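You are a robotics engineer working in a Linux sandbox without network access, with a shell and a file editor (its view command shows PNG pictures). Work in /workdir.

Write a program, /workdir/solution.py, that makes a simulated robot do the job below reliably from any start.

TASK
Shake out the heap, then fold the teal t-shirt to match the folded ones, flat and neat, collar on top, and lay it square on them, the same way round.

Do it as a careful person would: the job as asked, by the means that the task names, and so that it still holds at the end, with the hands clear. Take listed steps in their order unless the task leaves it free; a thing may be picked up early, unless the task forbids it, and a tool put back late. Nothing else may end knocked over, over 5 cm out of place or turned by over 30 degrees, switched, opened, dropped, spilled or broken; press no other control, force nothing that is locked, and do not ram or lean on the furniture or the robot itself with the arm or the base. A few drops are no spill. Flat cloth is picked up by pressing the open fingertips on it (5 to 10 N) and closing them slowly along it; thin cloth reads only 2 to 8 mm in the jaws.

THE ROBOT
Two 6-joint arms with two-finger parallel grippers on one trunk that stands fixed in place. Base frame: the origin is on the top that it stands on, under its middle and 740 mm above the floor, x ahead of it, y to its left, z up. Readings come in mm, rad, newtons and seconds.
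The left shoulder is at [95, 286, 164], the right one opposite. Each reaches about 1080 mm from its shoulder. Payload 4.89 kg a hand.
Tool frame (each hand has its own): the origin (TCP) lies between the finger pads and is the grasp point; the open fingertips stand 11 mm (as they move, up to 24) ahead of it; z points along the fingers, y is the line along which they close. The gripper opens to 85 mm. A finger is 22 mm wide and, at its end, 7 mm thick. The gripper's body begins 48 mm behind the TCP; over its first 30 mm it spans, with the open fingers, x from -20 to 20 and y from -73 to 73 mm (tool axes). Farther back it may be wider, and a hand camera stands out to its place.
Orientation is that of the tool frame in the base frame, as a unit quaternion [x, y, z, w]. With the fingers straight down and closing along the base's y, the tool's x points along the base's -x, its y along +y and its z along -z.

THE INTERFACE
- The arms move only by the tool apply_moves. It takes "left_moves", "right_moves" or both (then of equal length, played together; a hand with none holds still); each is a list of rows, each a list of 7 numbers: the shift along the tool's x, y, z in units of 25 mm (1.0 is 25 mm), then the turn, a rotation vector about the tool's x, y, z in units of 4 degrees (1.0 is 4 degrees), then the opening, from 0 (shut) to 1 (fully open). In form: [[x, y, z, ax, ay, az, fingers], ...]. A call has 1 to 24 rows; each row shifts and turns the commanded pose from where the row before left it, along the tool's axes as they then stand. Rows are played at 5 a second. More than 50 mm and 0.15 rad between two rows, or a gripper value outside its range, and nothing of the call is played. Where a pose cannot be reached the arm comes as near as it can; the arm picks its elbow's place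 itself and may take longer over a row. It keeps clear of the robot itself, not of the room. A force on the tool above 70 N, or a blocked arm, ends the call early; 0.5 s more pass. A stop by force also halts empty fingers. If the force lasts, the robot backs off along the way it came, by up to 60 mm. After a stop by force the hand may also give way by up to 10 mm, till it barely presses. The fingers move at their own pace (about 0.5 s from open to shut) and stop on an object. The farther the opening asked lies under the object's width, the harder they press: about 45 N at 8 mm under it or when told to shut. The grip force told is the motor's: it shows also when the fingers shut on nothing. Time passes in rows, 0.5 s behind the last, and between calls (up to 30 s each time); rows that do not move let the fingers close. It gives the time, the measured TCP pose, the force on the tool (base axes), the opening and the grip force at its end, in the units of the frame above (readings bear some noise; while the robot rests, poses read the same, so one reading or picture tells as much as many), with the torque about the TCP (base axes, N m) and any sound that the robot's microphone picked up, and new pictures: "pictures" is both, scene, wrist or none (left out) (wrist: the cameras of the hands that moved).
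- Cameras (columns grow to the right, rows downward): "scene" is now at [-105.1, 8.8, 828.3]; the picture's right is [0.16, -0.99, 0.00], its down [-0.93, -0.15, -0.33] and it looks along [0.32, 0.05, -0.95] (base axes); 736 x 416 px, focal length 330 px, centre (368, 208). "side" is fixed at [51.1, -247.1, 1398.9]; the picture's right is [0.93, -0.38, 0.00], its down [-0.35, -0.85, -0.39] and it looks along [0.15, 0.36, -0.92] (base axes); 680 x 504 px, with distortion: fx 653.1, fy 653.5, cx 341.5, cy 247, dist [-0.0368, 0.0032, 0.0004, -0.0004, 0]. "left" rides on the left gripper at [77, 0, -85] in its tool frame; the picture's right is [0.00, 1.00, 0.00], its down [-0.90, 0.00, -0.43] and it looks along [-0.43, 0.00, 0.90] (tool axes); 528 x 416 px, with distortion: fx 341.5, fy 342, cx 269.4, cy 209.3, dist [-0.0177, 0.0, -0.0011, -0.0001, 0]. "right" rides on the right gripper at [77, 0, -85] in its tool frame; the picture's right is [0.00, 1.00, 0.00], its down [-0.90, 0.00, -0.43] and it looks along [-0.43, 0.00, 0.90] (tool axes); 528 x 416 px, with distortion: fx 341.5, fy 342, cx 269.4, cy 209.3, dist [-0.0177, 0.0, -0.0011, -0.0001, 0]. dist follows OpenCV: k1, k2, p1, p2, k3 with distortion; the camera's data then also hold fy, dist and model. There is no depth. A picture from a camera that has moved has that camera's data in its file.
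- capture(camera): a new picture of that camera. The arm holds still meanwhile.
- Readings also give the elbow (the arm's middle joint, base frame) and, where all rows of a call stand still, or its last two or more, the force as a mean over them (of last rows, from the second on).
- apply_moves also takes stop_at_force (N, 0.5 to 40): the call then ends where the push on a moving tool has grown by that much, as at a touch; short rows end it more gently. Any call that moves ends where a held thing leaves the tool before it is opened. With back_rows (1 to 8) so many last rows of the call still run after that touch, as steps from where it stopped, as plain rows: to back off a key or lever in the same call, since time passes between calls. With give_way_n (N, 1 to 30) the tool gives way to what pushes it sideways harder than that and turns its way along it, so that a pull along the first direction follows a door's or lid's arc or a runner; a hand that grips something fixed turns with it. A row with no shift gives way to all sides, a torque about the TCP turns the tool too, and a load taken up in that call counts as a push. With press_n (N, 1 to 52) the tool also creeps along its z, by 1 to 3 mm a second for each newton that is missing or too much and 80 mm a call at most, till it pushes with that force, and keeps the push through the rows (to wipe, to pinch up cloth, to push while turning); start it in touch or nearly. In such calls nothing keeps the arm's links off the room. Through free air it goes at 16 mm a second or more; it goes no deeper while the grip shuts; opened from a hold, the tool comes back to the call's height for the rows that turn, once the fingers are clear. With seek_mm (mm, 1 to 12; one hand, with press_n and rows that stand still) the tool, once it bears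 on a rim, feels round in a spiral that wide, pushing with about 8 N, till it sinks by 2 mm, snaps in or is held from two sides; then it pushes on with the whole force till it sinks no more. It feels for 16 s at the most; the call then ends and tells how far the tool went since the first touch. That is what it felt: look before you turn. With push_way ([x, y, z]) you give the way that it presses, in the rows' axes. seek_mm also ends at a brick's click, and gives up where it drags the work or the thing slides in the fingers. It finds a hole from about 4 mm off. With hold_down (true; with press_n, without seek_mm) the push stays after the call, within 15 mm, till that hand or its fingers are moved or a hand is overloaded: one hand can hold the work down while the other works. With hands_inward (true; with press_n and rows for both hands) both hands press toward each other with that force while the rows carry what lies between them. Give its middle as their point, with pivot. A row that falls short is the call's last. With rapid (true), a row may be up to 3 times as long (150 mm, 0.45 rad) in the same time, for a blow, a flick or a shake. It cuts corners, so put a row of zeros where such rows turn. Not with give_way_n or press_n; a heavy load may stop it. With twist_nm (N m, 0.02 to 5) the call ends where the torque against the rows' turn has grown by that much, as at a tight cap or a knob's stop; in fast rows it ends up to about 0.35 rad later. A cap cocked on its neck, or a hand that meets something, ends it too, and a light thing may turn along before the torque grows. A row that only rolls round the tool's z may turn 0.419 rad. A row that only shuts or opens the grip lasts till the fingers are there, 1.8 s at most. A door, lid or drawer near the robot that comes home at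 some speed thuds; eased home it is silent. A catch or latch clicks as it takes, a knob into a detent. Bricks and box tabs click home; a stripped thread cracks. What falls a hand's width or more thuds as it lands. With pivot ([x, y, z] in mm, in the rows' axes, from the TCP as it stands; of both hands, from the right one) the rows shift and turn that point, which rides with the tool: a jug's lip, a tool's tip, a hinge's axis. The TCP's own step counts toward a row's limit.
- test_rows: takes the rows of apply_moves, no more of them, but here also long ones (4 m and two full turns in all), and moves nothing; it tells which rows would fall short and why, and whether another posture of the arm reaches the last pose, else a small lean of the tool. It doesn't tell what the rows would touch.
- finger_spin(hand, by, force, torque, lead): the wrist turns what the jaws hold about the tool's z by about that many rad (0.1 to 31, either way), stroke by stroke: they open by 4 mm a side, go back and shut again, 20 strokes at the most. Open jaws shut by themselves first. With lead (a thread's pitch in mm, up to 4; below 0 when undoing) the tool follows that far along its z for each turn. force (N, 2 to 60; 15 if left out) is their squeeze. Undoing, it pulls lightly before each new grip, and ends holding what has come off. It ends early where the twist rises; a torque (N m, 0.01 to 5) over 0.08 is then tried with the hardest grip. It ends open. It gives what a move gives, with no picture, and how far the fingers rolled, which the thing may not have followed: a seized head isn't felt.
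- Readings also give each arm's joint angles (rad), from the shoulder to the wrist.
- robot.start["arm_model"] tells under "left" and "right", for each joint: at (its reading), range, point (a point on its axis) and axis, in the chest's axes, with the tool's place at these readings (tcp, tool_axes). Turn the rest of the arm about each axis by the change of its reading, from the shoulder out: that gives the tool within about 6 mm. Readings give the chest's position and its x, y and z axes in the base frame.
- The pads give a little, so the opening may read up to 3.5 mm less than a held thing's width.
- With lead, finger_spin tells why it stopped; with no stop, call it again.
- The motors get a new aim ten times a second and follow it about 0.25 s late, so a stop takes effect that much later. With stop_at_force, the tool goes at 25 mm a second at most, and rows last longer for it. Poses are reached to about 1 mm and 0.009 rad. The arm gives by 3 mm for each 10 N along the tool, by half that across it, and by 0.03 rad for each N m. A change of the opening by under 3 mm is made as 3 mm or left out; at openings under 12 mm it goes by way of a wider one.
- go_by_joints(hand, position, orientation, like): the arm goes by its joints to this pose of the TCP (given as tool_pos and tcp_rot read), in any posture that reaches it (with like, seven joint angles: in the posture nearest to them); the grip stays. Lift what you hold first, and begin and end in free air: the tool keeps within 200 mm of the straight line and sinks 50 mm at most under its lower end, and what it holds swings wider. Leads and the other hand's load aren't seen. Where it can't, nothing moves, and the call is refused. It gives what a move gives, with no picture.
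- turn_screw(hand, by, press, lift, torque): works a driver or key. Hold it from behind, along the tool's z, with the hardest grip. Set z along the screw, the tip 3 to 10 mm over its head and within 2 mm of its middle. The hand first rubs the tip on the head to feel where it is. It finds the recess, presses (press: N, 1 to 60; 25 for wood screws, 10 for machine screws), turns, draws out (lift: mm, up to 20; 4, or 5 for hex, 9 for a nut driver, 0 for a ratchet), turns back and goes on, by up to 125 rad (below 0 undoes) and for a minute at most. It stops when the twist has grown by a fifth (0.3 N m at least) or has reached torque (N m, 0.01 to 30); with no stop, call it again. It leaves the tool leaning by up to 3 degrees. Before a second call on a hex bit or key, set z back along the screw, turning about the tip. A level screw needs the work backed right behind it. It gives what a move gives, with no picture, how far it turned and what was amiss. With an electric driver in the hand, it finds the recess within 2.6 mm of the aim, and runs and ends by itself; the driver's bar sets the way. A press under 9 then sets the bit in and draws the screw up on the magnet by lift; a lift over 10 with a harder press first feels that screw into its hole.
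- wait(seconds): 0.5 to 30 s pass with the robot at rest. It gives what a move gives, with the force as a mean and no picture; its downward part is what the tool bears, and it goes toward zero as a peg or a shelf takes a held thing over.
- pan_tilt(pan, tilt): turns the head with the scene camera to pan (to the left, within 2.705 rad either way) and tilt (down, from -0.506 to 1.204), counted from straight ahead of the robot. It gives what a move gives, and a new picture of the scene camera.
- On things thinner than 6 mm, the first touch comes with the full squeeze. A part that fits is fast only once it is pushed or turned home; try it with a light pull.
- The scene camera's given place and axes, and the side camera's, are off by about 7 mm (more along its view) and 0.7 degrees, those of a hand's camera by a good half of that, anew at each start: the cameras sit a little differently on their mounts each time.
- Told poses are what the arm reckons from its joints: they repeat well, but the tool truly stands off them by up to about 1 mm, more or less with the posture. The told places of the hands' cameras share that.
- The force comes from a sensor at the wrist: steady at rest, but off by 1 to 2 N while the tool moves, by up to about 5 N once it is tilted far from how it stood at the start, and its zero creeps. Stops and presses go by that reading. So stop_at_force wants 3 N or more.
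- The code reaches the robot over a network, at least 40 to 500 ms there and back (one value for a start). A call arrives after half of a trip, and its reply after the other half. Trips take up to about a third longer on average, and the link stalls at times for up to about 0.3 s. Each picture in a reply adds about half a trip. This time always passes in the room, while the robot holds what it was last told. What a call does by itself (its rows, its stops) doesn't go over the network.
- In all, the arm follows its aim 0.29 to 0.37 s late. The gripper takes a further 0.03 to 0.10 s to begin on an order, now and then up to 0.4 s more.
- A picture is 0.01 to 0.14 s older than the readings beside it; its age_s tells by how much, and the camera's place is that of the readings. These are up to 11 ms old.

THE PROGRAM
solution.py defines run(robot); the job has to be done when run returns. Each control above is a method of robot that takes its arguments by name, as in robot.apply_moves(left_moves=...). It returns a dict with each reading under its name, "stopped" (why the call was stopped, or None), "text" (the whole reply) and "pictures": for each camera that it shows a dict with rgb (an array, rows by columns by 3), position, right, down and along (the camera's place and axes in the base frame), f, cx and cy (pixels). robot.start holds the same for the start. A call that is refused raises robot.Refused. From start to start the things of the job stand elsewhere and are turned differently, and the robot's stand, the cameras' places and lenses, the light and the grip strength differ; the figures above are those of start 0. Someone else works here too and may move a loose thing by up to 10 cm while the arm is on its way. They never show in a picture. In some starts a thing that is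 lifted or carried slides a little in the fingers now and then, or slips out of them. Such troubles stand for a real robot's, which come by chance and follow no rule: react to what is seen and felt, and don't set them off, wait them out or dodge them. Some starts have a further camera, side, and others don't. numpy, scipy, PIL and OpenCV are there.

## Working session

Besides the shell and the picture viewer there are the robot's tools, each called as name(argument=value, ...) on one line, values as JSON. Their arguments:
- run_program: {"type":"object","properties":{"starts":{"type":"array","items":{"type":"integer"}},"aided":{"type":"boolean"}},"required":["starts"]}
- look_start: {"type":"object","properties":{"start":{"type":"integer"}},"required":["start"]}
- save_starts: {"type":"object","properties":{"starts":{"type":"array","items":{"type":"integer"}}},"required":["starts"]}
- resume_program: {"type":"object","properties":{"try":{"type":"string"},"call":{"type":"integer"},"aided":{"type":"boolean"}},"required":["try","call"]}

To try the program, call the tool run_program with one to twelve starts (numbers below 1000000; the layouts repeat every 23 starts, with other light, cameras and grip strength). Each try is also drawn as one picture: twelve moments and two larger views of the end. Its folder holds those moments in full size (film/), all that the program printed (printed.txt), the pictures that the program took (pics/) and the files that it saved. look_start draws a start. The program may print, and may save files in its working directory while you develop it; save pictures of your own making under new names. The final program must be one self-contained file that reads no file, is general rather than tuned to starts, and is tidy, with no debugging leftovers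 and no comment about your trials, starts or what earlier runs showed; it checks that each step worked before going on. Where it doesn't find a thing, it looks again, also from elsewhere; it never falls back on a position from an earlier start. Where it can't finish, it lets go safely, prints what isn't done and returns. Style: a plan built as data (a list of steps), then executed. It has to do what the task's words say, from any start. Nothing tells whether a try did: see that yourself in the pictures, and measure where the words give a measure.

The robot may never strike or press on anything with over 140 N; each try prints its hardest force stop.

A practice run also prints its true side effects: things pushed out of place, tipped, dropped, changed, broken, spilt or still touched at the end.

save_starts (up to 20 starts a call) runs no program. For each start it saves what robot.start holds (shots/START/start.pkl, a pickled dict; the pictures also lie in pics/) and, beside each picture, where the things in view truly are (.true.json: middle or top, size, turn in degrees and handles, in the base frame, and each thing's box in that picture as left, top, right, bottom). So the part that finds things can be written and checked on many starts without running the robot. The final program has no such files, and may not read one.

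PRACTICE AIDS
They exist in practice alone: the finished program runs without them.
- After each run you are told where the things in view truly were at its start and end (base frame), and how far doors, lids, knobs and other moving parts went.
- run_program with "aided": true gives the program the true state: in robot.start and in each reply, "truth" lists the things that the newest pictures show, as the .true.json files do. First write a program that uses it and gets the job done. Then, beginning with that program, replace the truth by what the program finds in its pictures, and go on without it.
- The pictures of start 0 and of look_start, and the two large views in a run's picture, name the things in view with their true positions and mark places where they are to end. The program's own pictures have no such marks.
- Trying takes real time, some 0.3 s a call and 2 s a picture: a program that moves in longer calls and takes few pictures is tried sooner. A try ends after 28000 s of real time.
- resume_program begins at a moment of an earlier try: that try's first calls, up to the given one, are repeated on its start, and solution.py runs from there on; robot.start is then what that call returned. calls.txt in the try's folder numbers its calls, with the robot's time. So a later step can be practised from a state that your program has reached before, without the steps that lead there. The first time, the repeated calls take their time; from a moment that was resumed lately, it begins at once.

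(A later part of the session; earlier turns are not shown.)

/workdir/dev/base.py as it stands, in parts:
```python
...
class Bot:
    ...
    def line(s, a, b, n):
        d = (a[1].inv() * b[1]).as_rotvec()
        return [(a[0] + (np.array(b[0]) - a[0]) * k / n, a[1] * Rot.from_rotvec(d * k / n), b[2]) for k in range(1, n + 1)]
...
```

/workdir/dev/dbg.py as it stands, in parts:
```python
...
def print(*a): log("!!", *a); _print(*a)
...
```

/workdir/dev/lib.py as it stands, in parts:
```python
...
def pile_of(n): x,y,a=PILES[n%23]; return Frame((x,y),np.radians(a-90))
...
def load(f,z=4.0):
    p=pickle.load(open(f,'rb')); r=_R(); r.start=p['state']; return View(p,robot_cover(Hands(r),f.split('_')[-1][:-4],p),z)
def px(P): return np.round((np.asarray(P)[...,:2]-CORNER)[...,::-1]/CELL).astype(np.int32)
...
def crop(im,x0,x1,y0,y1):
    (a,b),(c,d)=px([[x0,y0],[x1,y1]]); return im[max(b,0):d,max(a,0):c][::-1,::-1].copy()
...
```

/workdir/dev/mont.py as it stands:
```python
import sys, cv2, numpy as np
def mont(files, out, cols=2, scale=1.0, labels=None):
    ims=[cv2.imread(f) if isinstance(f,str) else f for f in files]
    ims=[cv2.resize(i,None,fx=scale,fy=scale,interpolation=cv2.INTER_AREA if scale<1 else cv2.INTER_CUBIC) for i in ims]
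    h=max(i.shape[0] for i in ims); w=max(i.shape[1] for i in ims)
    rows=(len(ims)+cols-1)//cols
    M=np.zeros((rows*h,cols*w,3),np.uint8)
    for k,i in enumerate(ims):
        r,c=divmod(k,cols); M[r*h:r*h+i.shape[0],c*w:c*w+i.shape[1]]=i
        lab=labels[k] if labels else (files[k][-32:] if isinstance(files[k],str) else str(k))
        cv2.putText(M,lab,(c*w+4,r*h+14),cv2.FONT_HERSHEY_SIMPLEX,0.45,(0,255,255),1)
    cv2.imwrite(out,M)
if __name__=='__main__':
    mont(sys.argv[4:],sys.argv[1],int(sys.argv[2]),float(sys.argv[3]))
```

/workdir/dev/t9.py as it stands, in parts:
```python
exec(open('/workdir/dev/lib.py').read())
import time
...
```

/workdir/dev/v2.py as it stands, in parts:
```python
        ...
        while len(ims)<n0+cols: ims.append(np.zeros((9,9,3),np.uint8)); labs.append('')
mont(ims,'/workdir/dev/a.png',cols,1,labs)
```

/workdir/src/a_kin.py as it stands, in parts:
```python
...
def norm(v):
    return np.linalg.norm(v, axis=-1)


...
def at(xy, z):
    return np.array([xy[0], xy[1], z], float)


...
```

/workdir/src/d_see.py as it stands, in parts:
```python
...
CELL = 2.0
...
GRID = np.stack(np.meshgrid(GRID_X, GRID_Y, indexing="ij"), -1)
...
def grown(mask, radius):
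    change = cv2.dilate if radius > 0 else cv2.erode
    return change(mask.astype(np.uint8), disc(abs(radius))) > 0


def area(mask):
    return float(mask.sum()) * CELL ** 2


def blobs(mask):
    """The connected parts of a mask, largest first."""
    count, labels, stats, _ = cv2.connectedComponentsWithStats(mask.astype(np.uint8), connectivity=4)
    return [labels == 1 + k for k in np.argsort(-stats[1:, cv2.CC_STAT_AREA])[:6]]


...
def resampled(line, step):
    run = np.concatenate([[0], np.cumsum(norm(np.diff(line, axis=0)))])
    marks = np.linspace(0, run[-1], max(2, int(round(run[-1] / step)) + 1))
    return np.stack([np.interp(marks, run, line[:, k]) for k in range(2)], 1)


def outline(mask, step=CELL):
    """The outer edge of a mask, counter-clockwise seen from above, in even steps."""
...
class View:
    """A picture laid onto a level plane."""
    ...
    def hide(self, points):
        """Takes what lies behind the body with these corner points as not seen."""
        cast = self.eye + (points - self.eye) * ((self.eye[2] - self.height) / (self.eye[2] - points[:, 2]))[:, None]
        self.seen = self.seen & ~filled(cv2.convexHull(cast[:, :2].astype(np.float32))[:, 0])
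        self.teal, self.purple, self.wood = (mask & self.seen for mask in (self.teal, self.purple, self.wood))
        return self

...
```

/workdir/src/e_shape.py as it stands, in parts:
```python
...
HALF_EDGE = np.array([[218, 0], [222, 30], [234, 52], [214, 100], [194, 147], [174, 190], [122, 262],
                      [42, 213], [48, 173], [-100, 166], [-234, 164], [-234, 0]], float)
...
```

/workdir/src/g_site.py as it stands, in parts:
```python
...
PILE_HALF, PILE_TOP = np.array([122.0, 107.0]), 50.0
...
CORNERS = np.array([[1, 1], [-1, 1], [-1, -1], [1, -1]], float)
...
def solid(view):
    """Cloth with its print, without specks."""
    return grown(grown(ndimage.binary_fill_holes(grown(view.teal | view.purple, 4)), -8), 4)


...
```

```bash
cd /workdir; export OMP_NUM_THREADS=1; cat > dev/data.py <<'E'
# builds /tmp/data.pkl: laid-out shirts with truth
exec(open('/workdir/dev/lib.py').read())
import os
try: D=pickle.load(open('/tmp/data.pkl','rb'))
except Exception: D={}
for f in sorted(glob.glob('/workdir/runs/0*/p[0-9]*_[lr]*.pkl')):
    key=f.split('runs/')[1][:-4]
    if key in D or key[:3]<'009': continue
    p=pickle.load(open(f,'rb')); T=p['state'].get('truth') or []; D[key]=None
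    t=[t for t in (T if isinstance(T,list) else T['things']) if t['name']=='teal t-shirt']
    if not t or t[0]['top_z']>75 or t[0]['lies_open']<0.33 or any('pile' in n or 'stack' in n or 'fold' in n for n in p.get('names',[])): continue
    t=t[0]; n=int(key.split('start')[1].split('/')[0]); v=load(f); G=pile_of(n)
    v.hide(np.array([at(c,z) for c in G(CORNERS*(PILE_HALF+12)) for z in (8,PILE_TOP)]))
    B=blobs(solid(v))
    if not B: continue
    m=max(B,key=lambda b:area(b&(norm(GRID-np.mean(t['own_corners'],0)[:2])<250)))
    if area(m)<3e4: continue
    v.camera=v.cover=None
    D[key]=dict(view=v,cloth=np.packbits(m),truth=t,names=p.get('names'))
    for k in ('teal','purple','wood','seen'): setattr(v,k,np.packbits(getattr(v,k)))
    v.rgb=cv2.imencode('.png',v.rgb*grown(m,30)[...,None])[1]; D[key]['view']=v.__dict__
pickle.dump(D,open('/tmp/data.pkl','wb')); print(sum(d is not None for d in D.values()))
E
cat >> dev/lib.py <<'E'
def dataset(pat=''):
    import re
    un=lambda b:np.unpackbits(b)[:GRID.shape[0]*GRID.shape[1]].reshape(GRID.shape[:2])>0
    for key,d in pickle.load(open('/tmp/data.pkl','rb')).items():
        if d is None or not re.search(pat,key): continue
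        v=View.__new__(View); v.__dict__.update(d['view']); v.rgb=cv2.imdecode(v.rgb,1)
        for k in ('teal','purple','wood','seen'): setattr(v,k,un(getattr(v,k)))
        yield key,v,un(d['cloth']),d['truth']
E
python3 dev/data.py
cat > dev/t10.py <<'E'
exec(open('/workdir/dev/lib.py').read())
TOP=resampled(HALF_EDGE[:7],1.0); ARCS=np.arange(-170,171,10)
T=np.array([TOP[abs(a)]*[1,np.sign(a)] for a in ARCS])@[1,1j]; N=np.gradient(T)*1j; N/=abs(N)
def fits(line):
    z=(line@[1,1j])[(np.arange(len(line))[:,None]+(ARCS/CELL).astype(int))%len(line)]
    z=z-z.mean(1,keepdims=True); t=T-T.mean(); r=(z*t.conj()).sum(1,keepdims=True); e=z*(r/abs(r)).conj()-t
    n=(e*N.conj()); return np.sqrt((n.real**2).mean(1)+0.2*(n.imag**2).mean(1))
ims=[];labs=[]
for key,v,m,t in dataset(sys.argv[1] if len(sys.argv)>1 else ''):
    L=outline(m); s=fits(L); i=np.argmin(s); d=norm(L-np.array(t['neck'][:2])); near=d<max(30,d.min()+1)
    im=v.rgb[...,::-1].copy(); cv2.circle(im,tuple(px(L[i]).tolist()),3,(0,0,255),-1); cv2.drawMarker(im,tuple(px(t['neck']).tolist()),(255,0,255),cv2.MARKER_CROSS,9,1)
    c=GRID[m].mean(0); ims.append(crop(im,c[0]-290,c[0]+290,c[1]-290,c[1]+290)); labs.append((s[i],'%s %s %.1f t%.1f'%(key.replace('_start','.').replace('/p','#')[1:].split('_')[0],'OK' if d[i]<35 else 'X',s[i],s[near].min())))
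o=sorted(range(len(ims)),key=lambda k:labs[k][0])[:63]
mont([ims[k] for k in o],'/workdir/dev/a.png',9,0.72,[labs[k][1] for k in o])
E
python3 dev/t10.py
```

```text
78
```

View /workdir/dev/a.png

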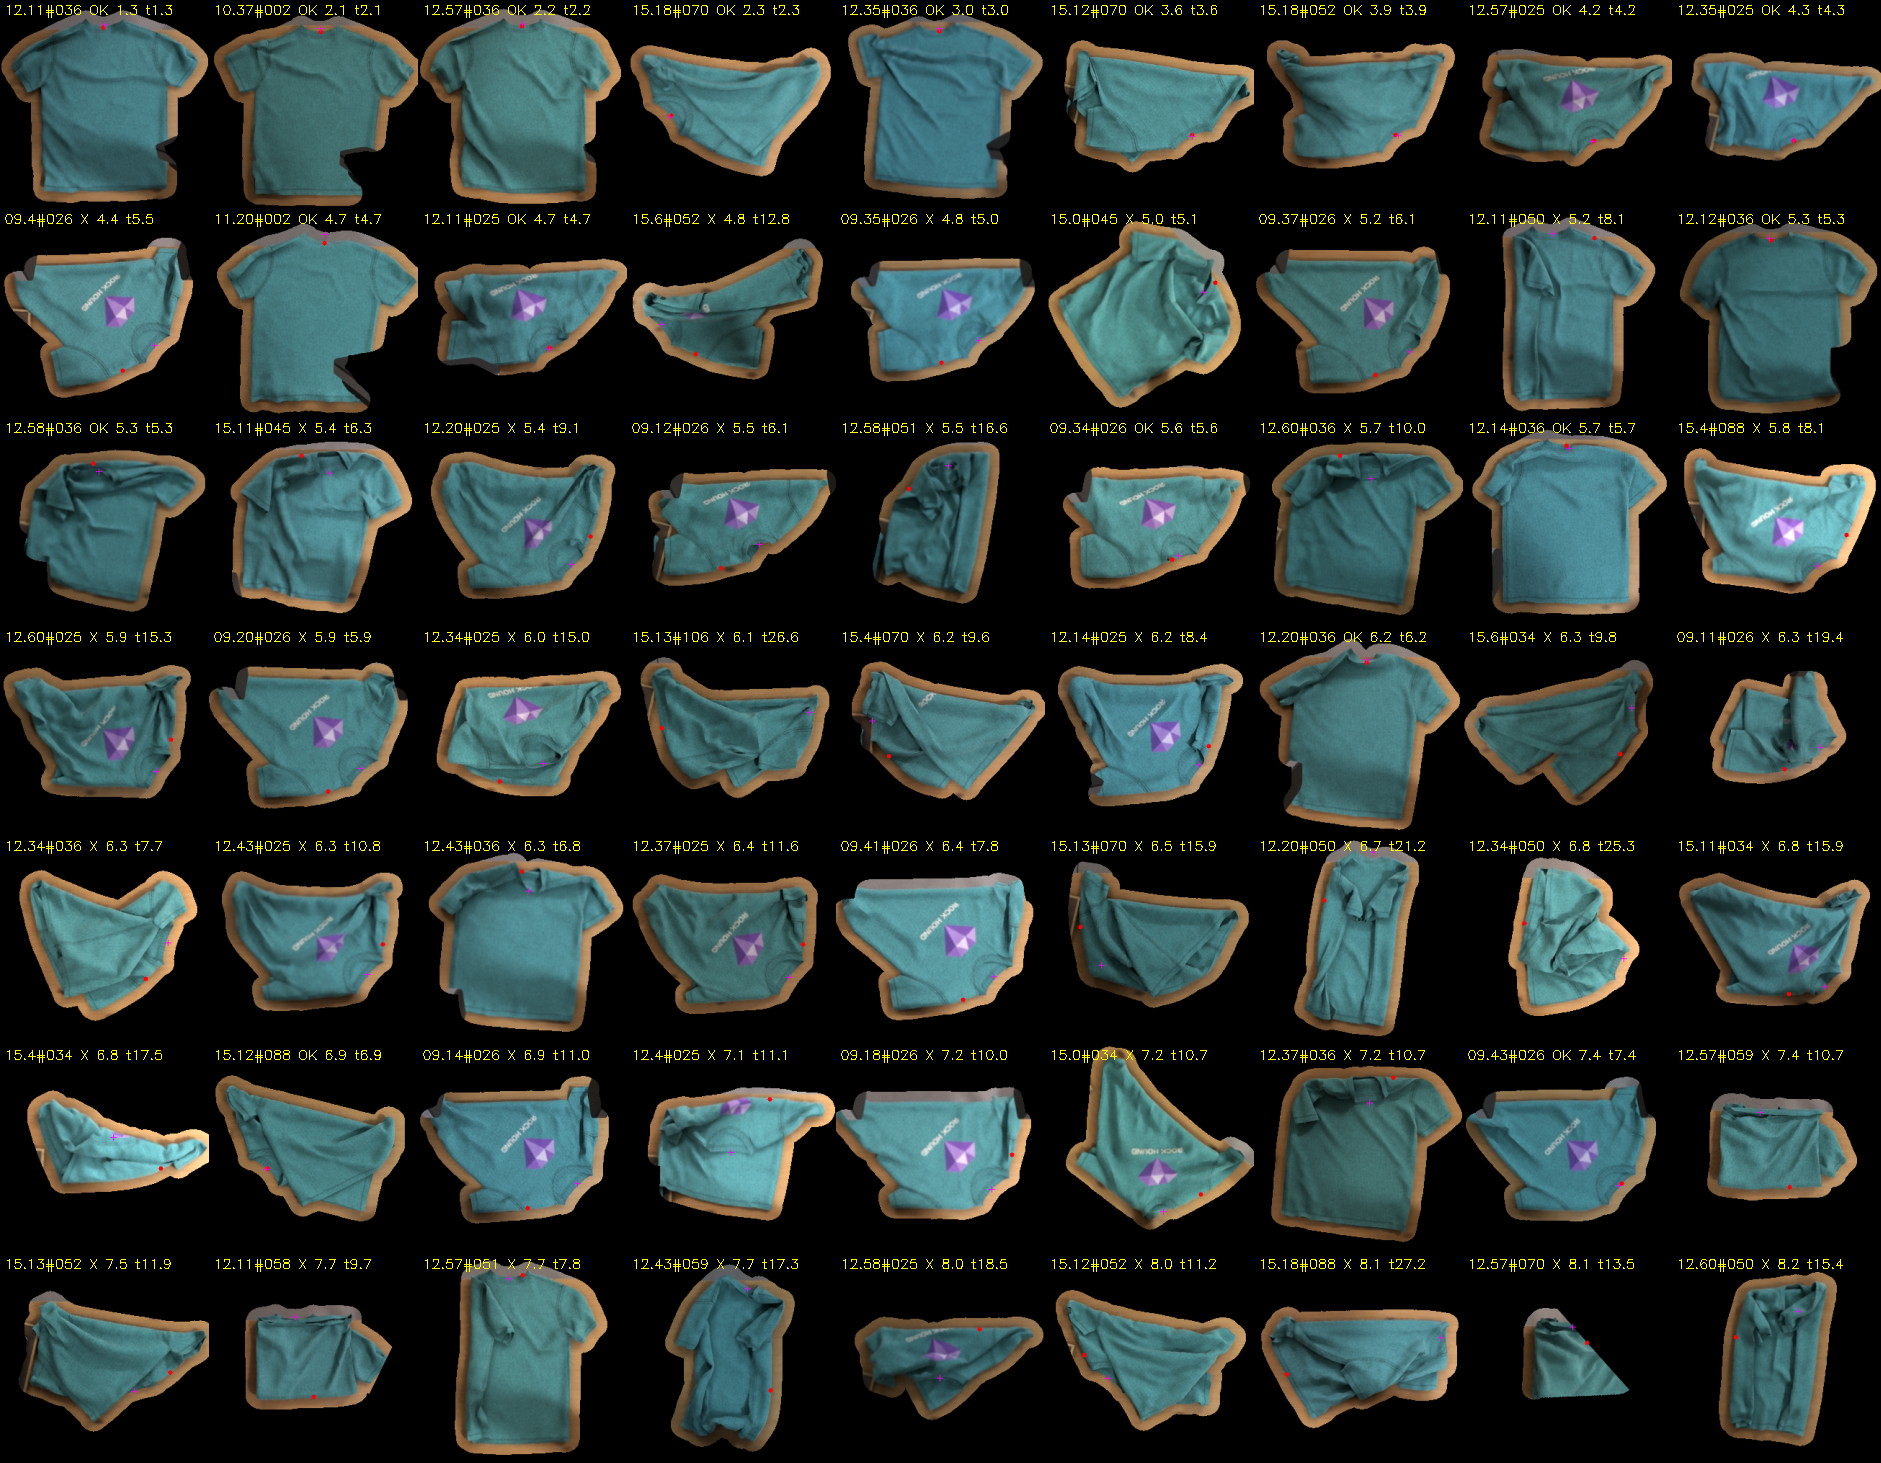

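```bash
cd /workdir; export OMP_NUM_THREADS=1; cat > dev/t11.py <<'E'
exec(open('/workdir/dev/lib.py').read())
TOP=resampled(HALF_EDGE[:7],1.0)
def fits(line,reach,dips,scales,wr,wn):
    ARCS=np.arange(-reach,reach+1,6); best=np.inf
    z0=(line@[1,1j])[(np.arange(len(line))[:,None]+(ARCS/CELL).astype(int))%len(line)]; z0=z0-z0.mean(1,keepdims=True)
    w=np.where(abs(ARCS)<80,wn,1.0); w=w/w.sum()
    for dip,sc in itertools.product(dips,scales):
        H=HALF_EDGE[:7].copy(); H[:2,0]=234-(234-H[:2,0])*dip; H[:,1]*=sc; TOP=resampled(H,1.0)
        T=np.array([TOP[abs(a)]*[1,np.sign(a)] for a in ARCS])@[1,1j]; T=T-T.mean(); N=np.gradient(T)*1j; N/=abs(N)
        r=(z0*T.conj()).sum(1,keepdims=True); e=(z0*(r/abs(r)).conj()-T).real
        B=np.c_[np.ones(len(ARCS)),ARCS,np.maximum(0,ARCS-55),np.maximum(0,-ARCS-55)]; W=np.sqrt(w)[:,None]
        res=e*W.T-(e*W.T)@(B*W)@np.linalg.pinv(B*W)
        best=np.minimum(best,np.sqrt((res**2).sum(1))+wr*np.sqrt((e**2).mean(1)))
    return best
data=[(key,outline(m),np.array(t['neck'][:2])) for key,v,m,t in dataset()]
for args in itertools.product((120,162),((1,),(0.7,1.1)),((1,),(0.9,1,1.1)),(0.1,0.3),(1,3)):
    tr=[];fa=[]
    for key,L,neck in data:
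        s=fits(L,*args); i=np.argmin(s); (tr if norm(L[i]-neck)<35 else fa).append(s[i])
    fa=np.sort(fa); tr=np.array(tr); print(args,len(tr),'under 1st/3rd/6th false',[(int((tr<fa[k]).sum()),round(fa[k],1)) for k in (0,2,5)])
E
python3 dev/t11.py
```

```text
(120, (1,), (1,), 0.1, 1) 30 under 1st/3rd/6th false [(15, np.float64(1.9)), (15, np.float64(2.1)), (15, np.float64(2.2))]
(120, (1,), (1,), 0.1, 3) 30 under 1st/3rd/6th false [(15, np.float64(2.0)), (15, np.float64(2.2)), (16, np.float64(2.3))]
(120, (1,), (1,), 0.3, 1) 31 under 1st/3rd/6th false [(15, np.float64(3.2)), (15, np.float64(3.2)), (15, np.float64(3.5))]
(120, (1,), (1,), 0.3, 3) 32 under 1st/3rd/6th false [(16, np.float64(3.4)), (16, np.float64(3.5)), (18, np.float64(3.7))]
(120, (1,), (0.9, 1, 1.1), 0.1, 1) 34 under 1st/3rd/6th false [(14, np.float64(1.7)), (16, np.float64(1.9)), (19, np.float64(2.1))]
(120, (1,), (0.9, 1, 1.1), 0.1, 3) 31 under 1st/3rd/6th false [(15, np.float64(1.8)), (17, np.float64(2.1)), (18, np.float64(2.3))]
(120, (1,), (0.9, 1, 1.1), 0.3, 1) 37 under 1st/3rd/6th false [(18, np.float64(2.9)), (21, np.float64(3.2)), (23, np.float64(3.3))]
(120, (1,), (0.9, 1, 1.1), 0.3, 3) 38 under 1st/3rd/6th false [(17, np.float64(3.0)), (25, np.float64(3.3)), (27, np.float64(3.5))]
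(120, (0.7, 1.1), (1,), 0.1, 1) 34 under 1st/3rd/6th false [(16, np.float64(1.6)), (19, np.float64(1.9)), (24, np.float64(2.0))]
(120, (0.7, 1.1), (1,), 0.1, 3) 33 under 1st/3rd/6th false [(16, np.float64(1.6)), (20, np.float64(1.9)), (25, np.float64(2.1))]
(120, (0.7, 1.1), (1,), 0.3, 1) 36 under 1st/3rd/6th false [(16, np.float64(2.2)), (23, np.float64(3.0)), (25, np.float64(3.1))]
(120, (0.7, 1.1), (1,), 0.3, 3) 37 under 1st/3rd/6th false [(16, np.float64(2.3)), (19, np.float64(2.7)), (25, np.float64(3.2))]
(120, (0.7, 1.1), (0.9, 1, 1.1), 0.1, 1) 36 under 1st/3rd/6th false [(17, np.float64(1.5)), (22, np.float64(1.7)), (26, np.float64(1.9))]
(120, (0.7, 1.1), (0.9, 1, 1.1), 0.1, 3) 37 under 1st/3rd/6th false [(18, np.float64(1.6)), (23, np.float64(1.8)), (25, np.float64(1.9))]
(120, (0.7, 1.1), (0.9, 1, 1.1), 0.3, 1) 39 under 1st/3rd/6th false [(14, np.float64(1.9)), (28, np.float64(3.0)), (29, np.float64(3.0))]
(120, (0.7, 1.1), (0.9, 1, 1.1), 0.3, 3) 41 under 1st/3rd/6th false [(15, np.float64(1.9)), (24, np.float64(2.7)), (31, np.float64(3.1))]
(162, (1,), (1,), 0.1, 1) 26 under 1st/3rd/6th false [(8, np.float64(2.2)), (9, np.float64(2.2)), (17, np.float64(2.9))]
(162, (1,), (1,), 0.1, 3) 31 under 1st/3rd/6th false [(12, np.float64(2.4)), (12, np.float64(2.4)), (14, np.float64(3.0))]
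(162, (1,), (1,), 0.3, 1) 30 under 1st/3rd/6th false [(11, np.float64(3.6)), (14, np.float64(3.9)), (21, np.float64(4.7))]
(162, (1,), (1,), 0.3, 3) 33 under 1st/3rd/6th false [(12, np.float64(3.9)), (13, np.float64(4.1)), (21, np.float64(4.9))]
(162, (1,), (0.9, 1, 1.1), 0.1, 1) 30 under 1st/3rd/6th false [(8, np.float64(2.0)), (10, np.float64(2.2)), (21, np.float64(2.7))]
(162, (1,), (0.9, 1, 1.1), 0.1, 3) 34 under 1st/3rd/6th false [(9, np.float64(2.1)), (13, np.float64(2.4)), (17, np.float64(2.8))]
(162, (1,), (0.9, 1, 1.1), 0.3, 1) 31 under 1st/3rd/6th false [(14, np.float64(3.5)), (19, np.float64(3.8)), (26, np.float64(4.5))]
(162, (1,), (0.9, 1, 1.1), 0.3, 3) 35 under 1st/3rd/6th false [(14, np.float64(3.7)), (16, np.float64(3.9)), (24, np.float64(4.6))]
(162, (0.7, 1.1), (1,), 0.1, 1) 28 under 1st/3rd/6th false [(12, np.float64(1.9)), (17, np.float64(2.3)), (25, np.float64(2.7))]
(162, (0.7, 1.1), (1,), 0.1, 3) 33 under 1st/3rd/6th false [(14, np.float64(2.1)), (20, np.float64(2.5)), (23, np.float64(2.8))]
(162, (0.7, 1.1), (1,), 0.3, 1) 29 under 1st/3rd/6th false [(15, np.float64(3.2)), (18, np.float64(3.5)), (21, np.float64(3.7))]
(162, (0.7, 1.1), (1,), 0.3, 3) 32 under 1st/3rd/6th false [(15, np.float64(3.3)), (17, np.float64(3.6)), (24, np.float64(4.1))]
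(162, (0.7, 1.1), (0.9, 1, 1.1), 0.1, 1) 32 under 1st/3rd/6th false [(15, np.float64(1.9)), (22, np.float64(2.2)), (28, np.float64(2.5))]
(162, (0.7, 1.1), (0.9, 1, 1.1), 0.1, 3) 35 under 1st/3rd/6th false [(19, np.float64(2.0)), (21, np.float64(2.2)), (27, np.float64(2.7))]
(162, (0.7, 1.1), (0.9, 1, 1.1), 0.3, 1) 28 under 1st/3rd/6th false [(17, np.float64(3.0)), (23, np.float64(3.5)), (25, np.float64(3.7))]
(162, (0.7, 1.1), (0.9, 1, 1.1), 0.3, 3) 32 under 1st/3rd/6th false [(18, np.float64(3.2)), (24, np.float64(3.6)), (27, np.float64(4.0))]
```

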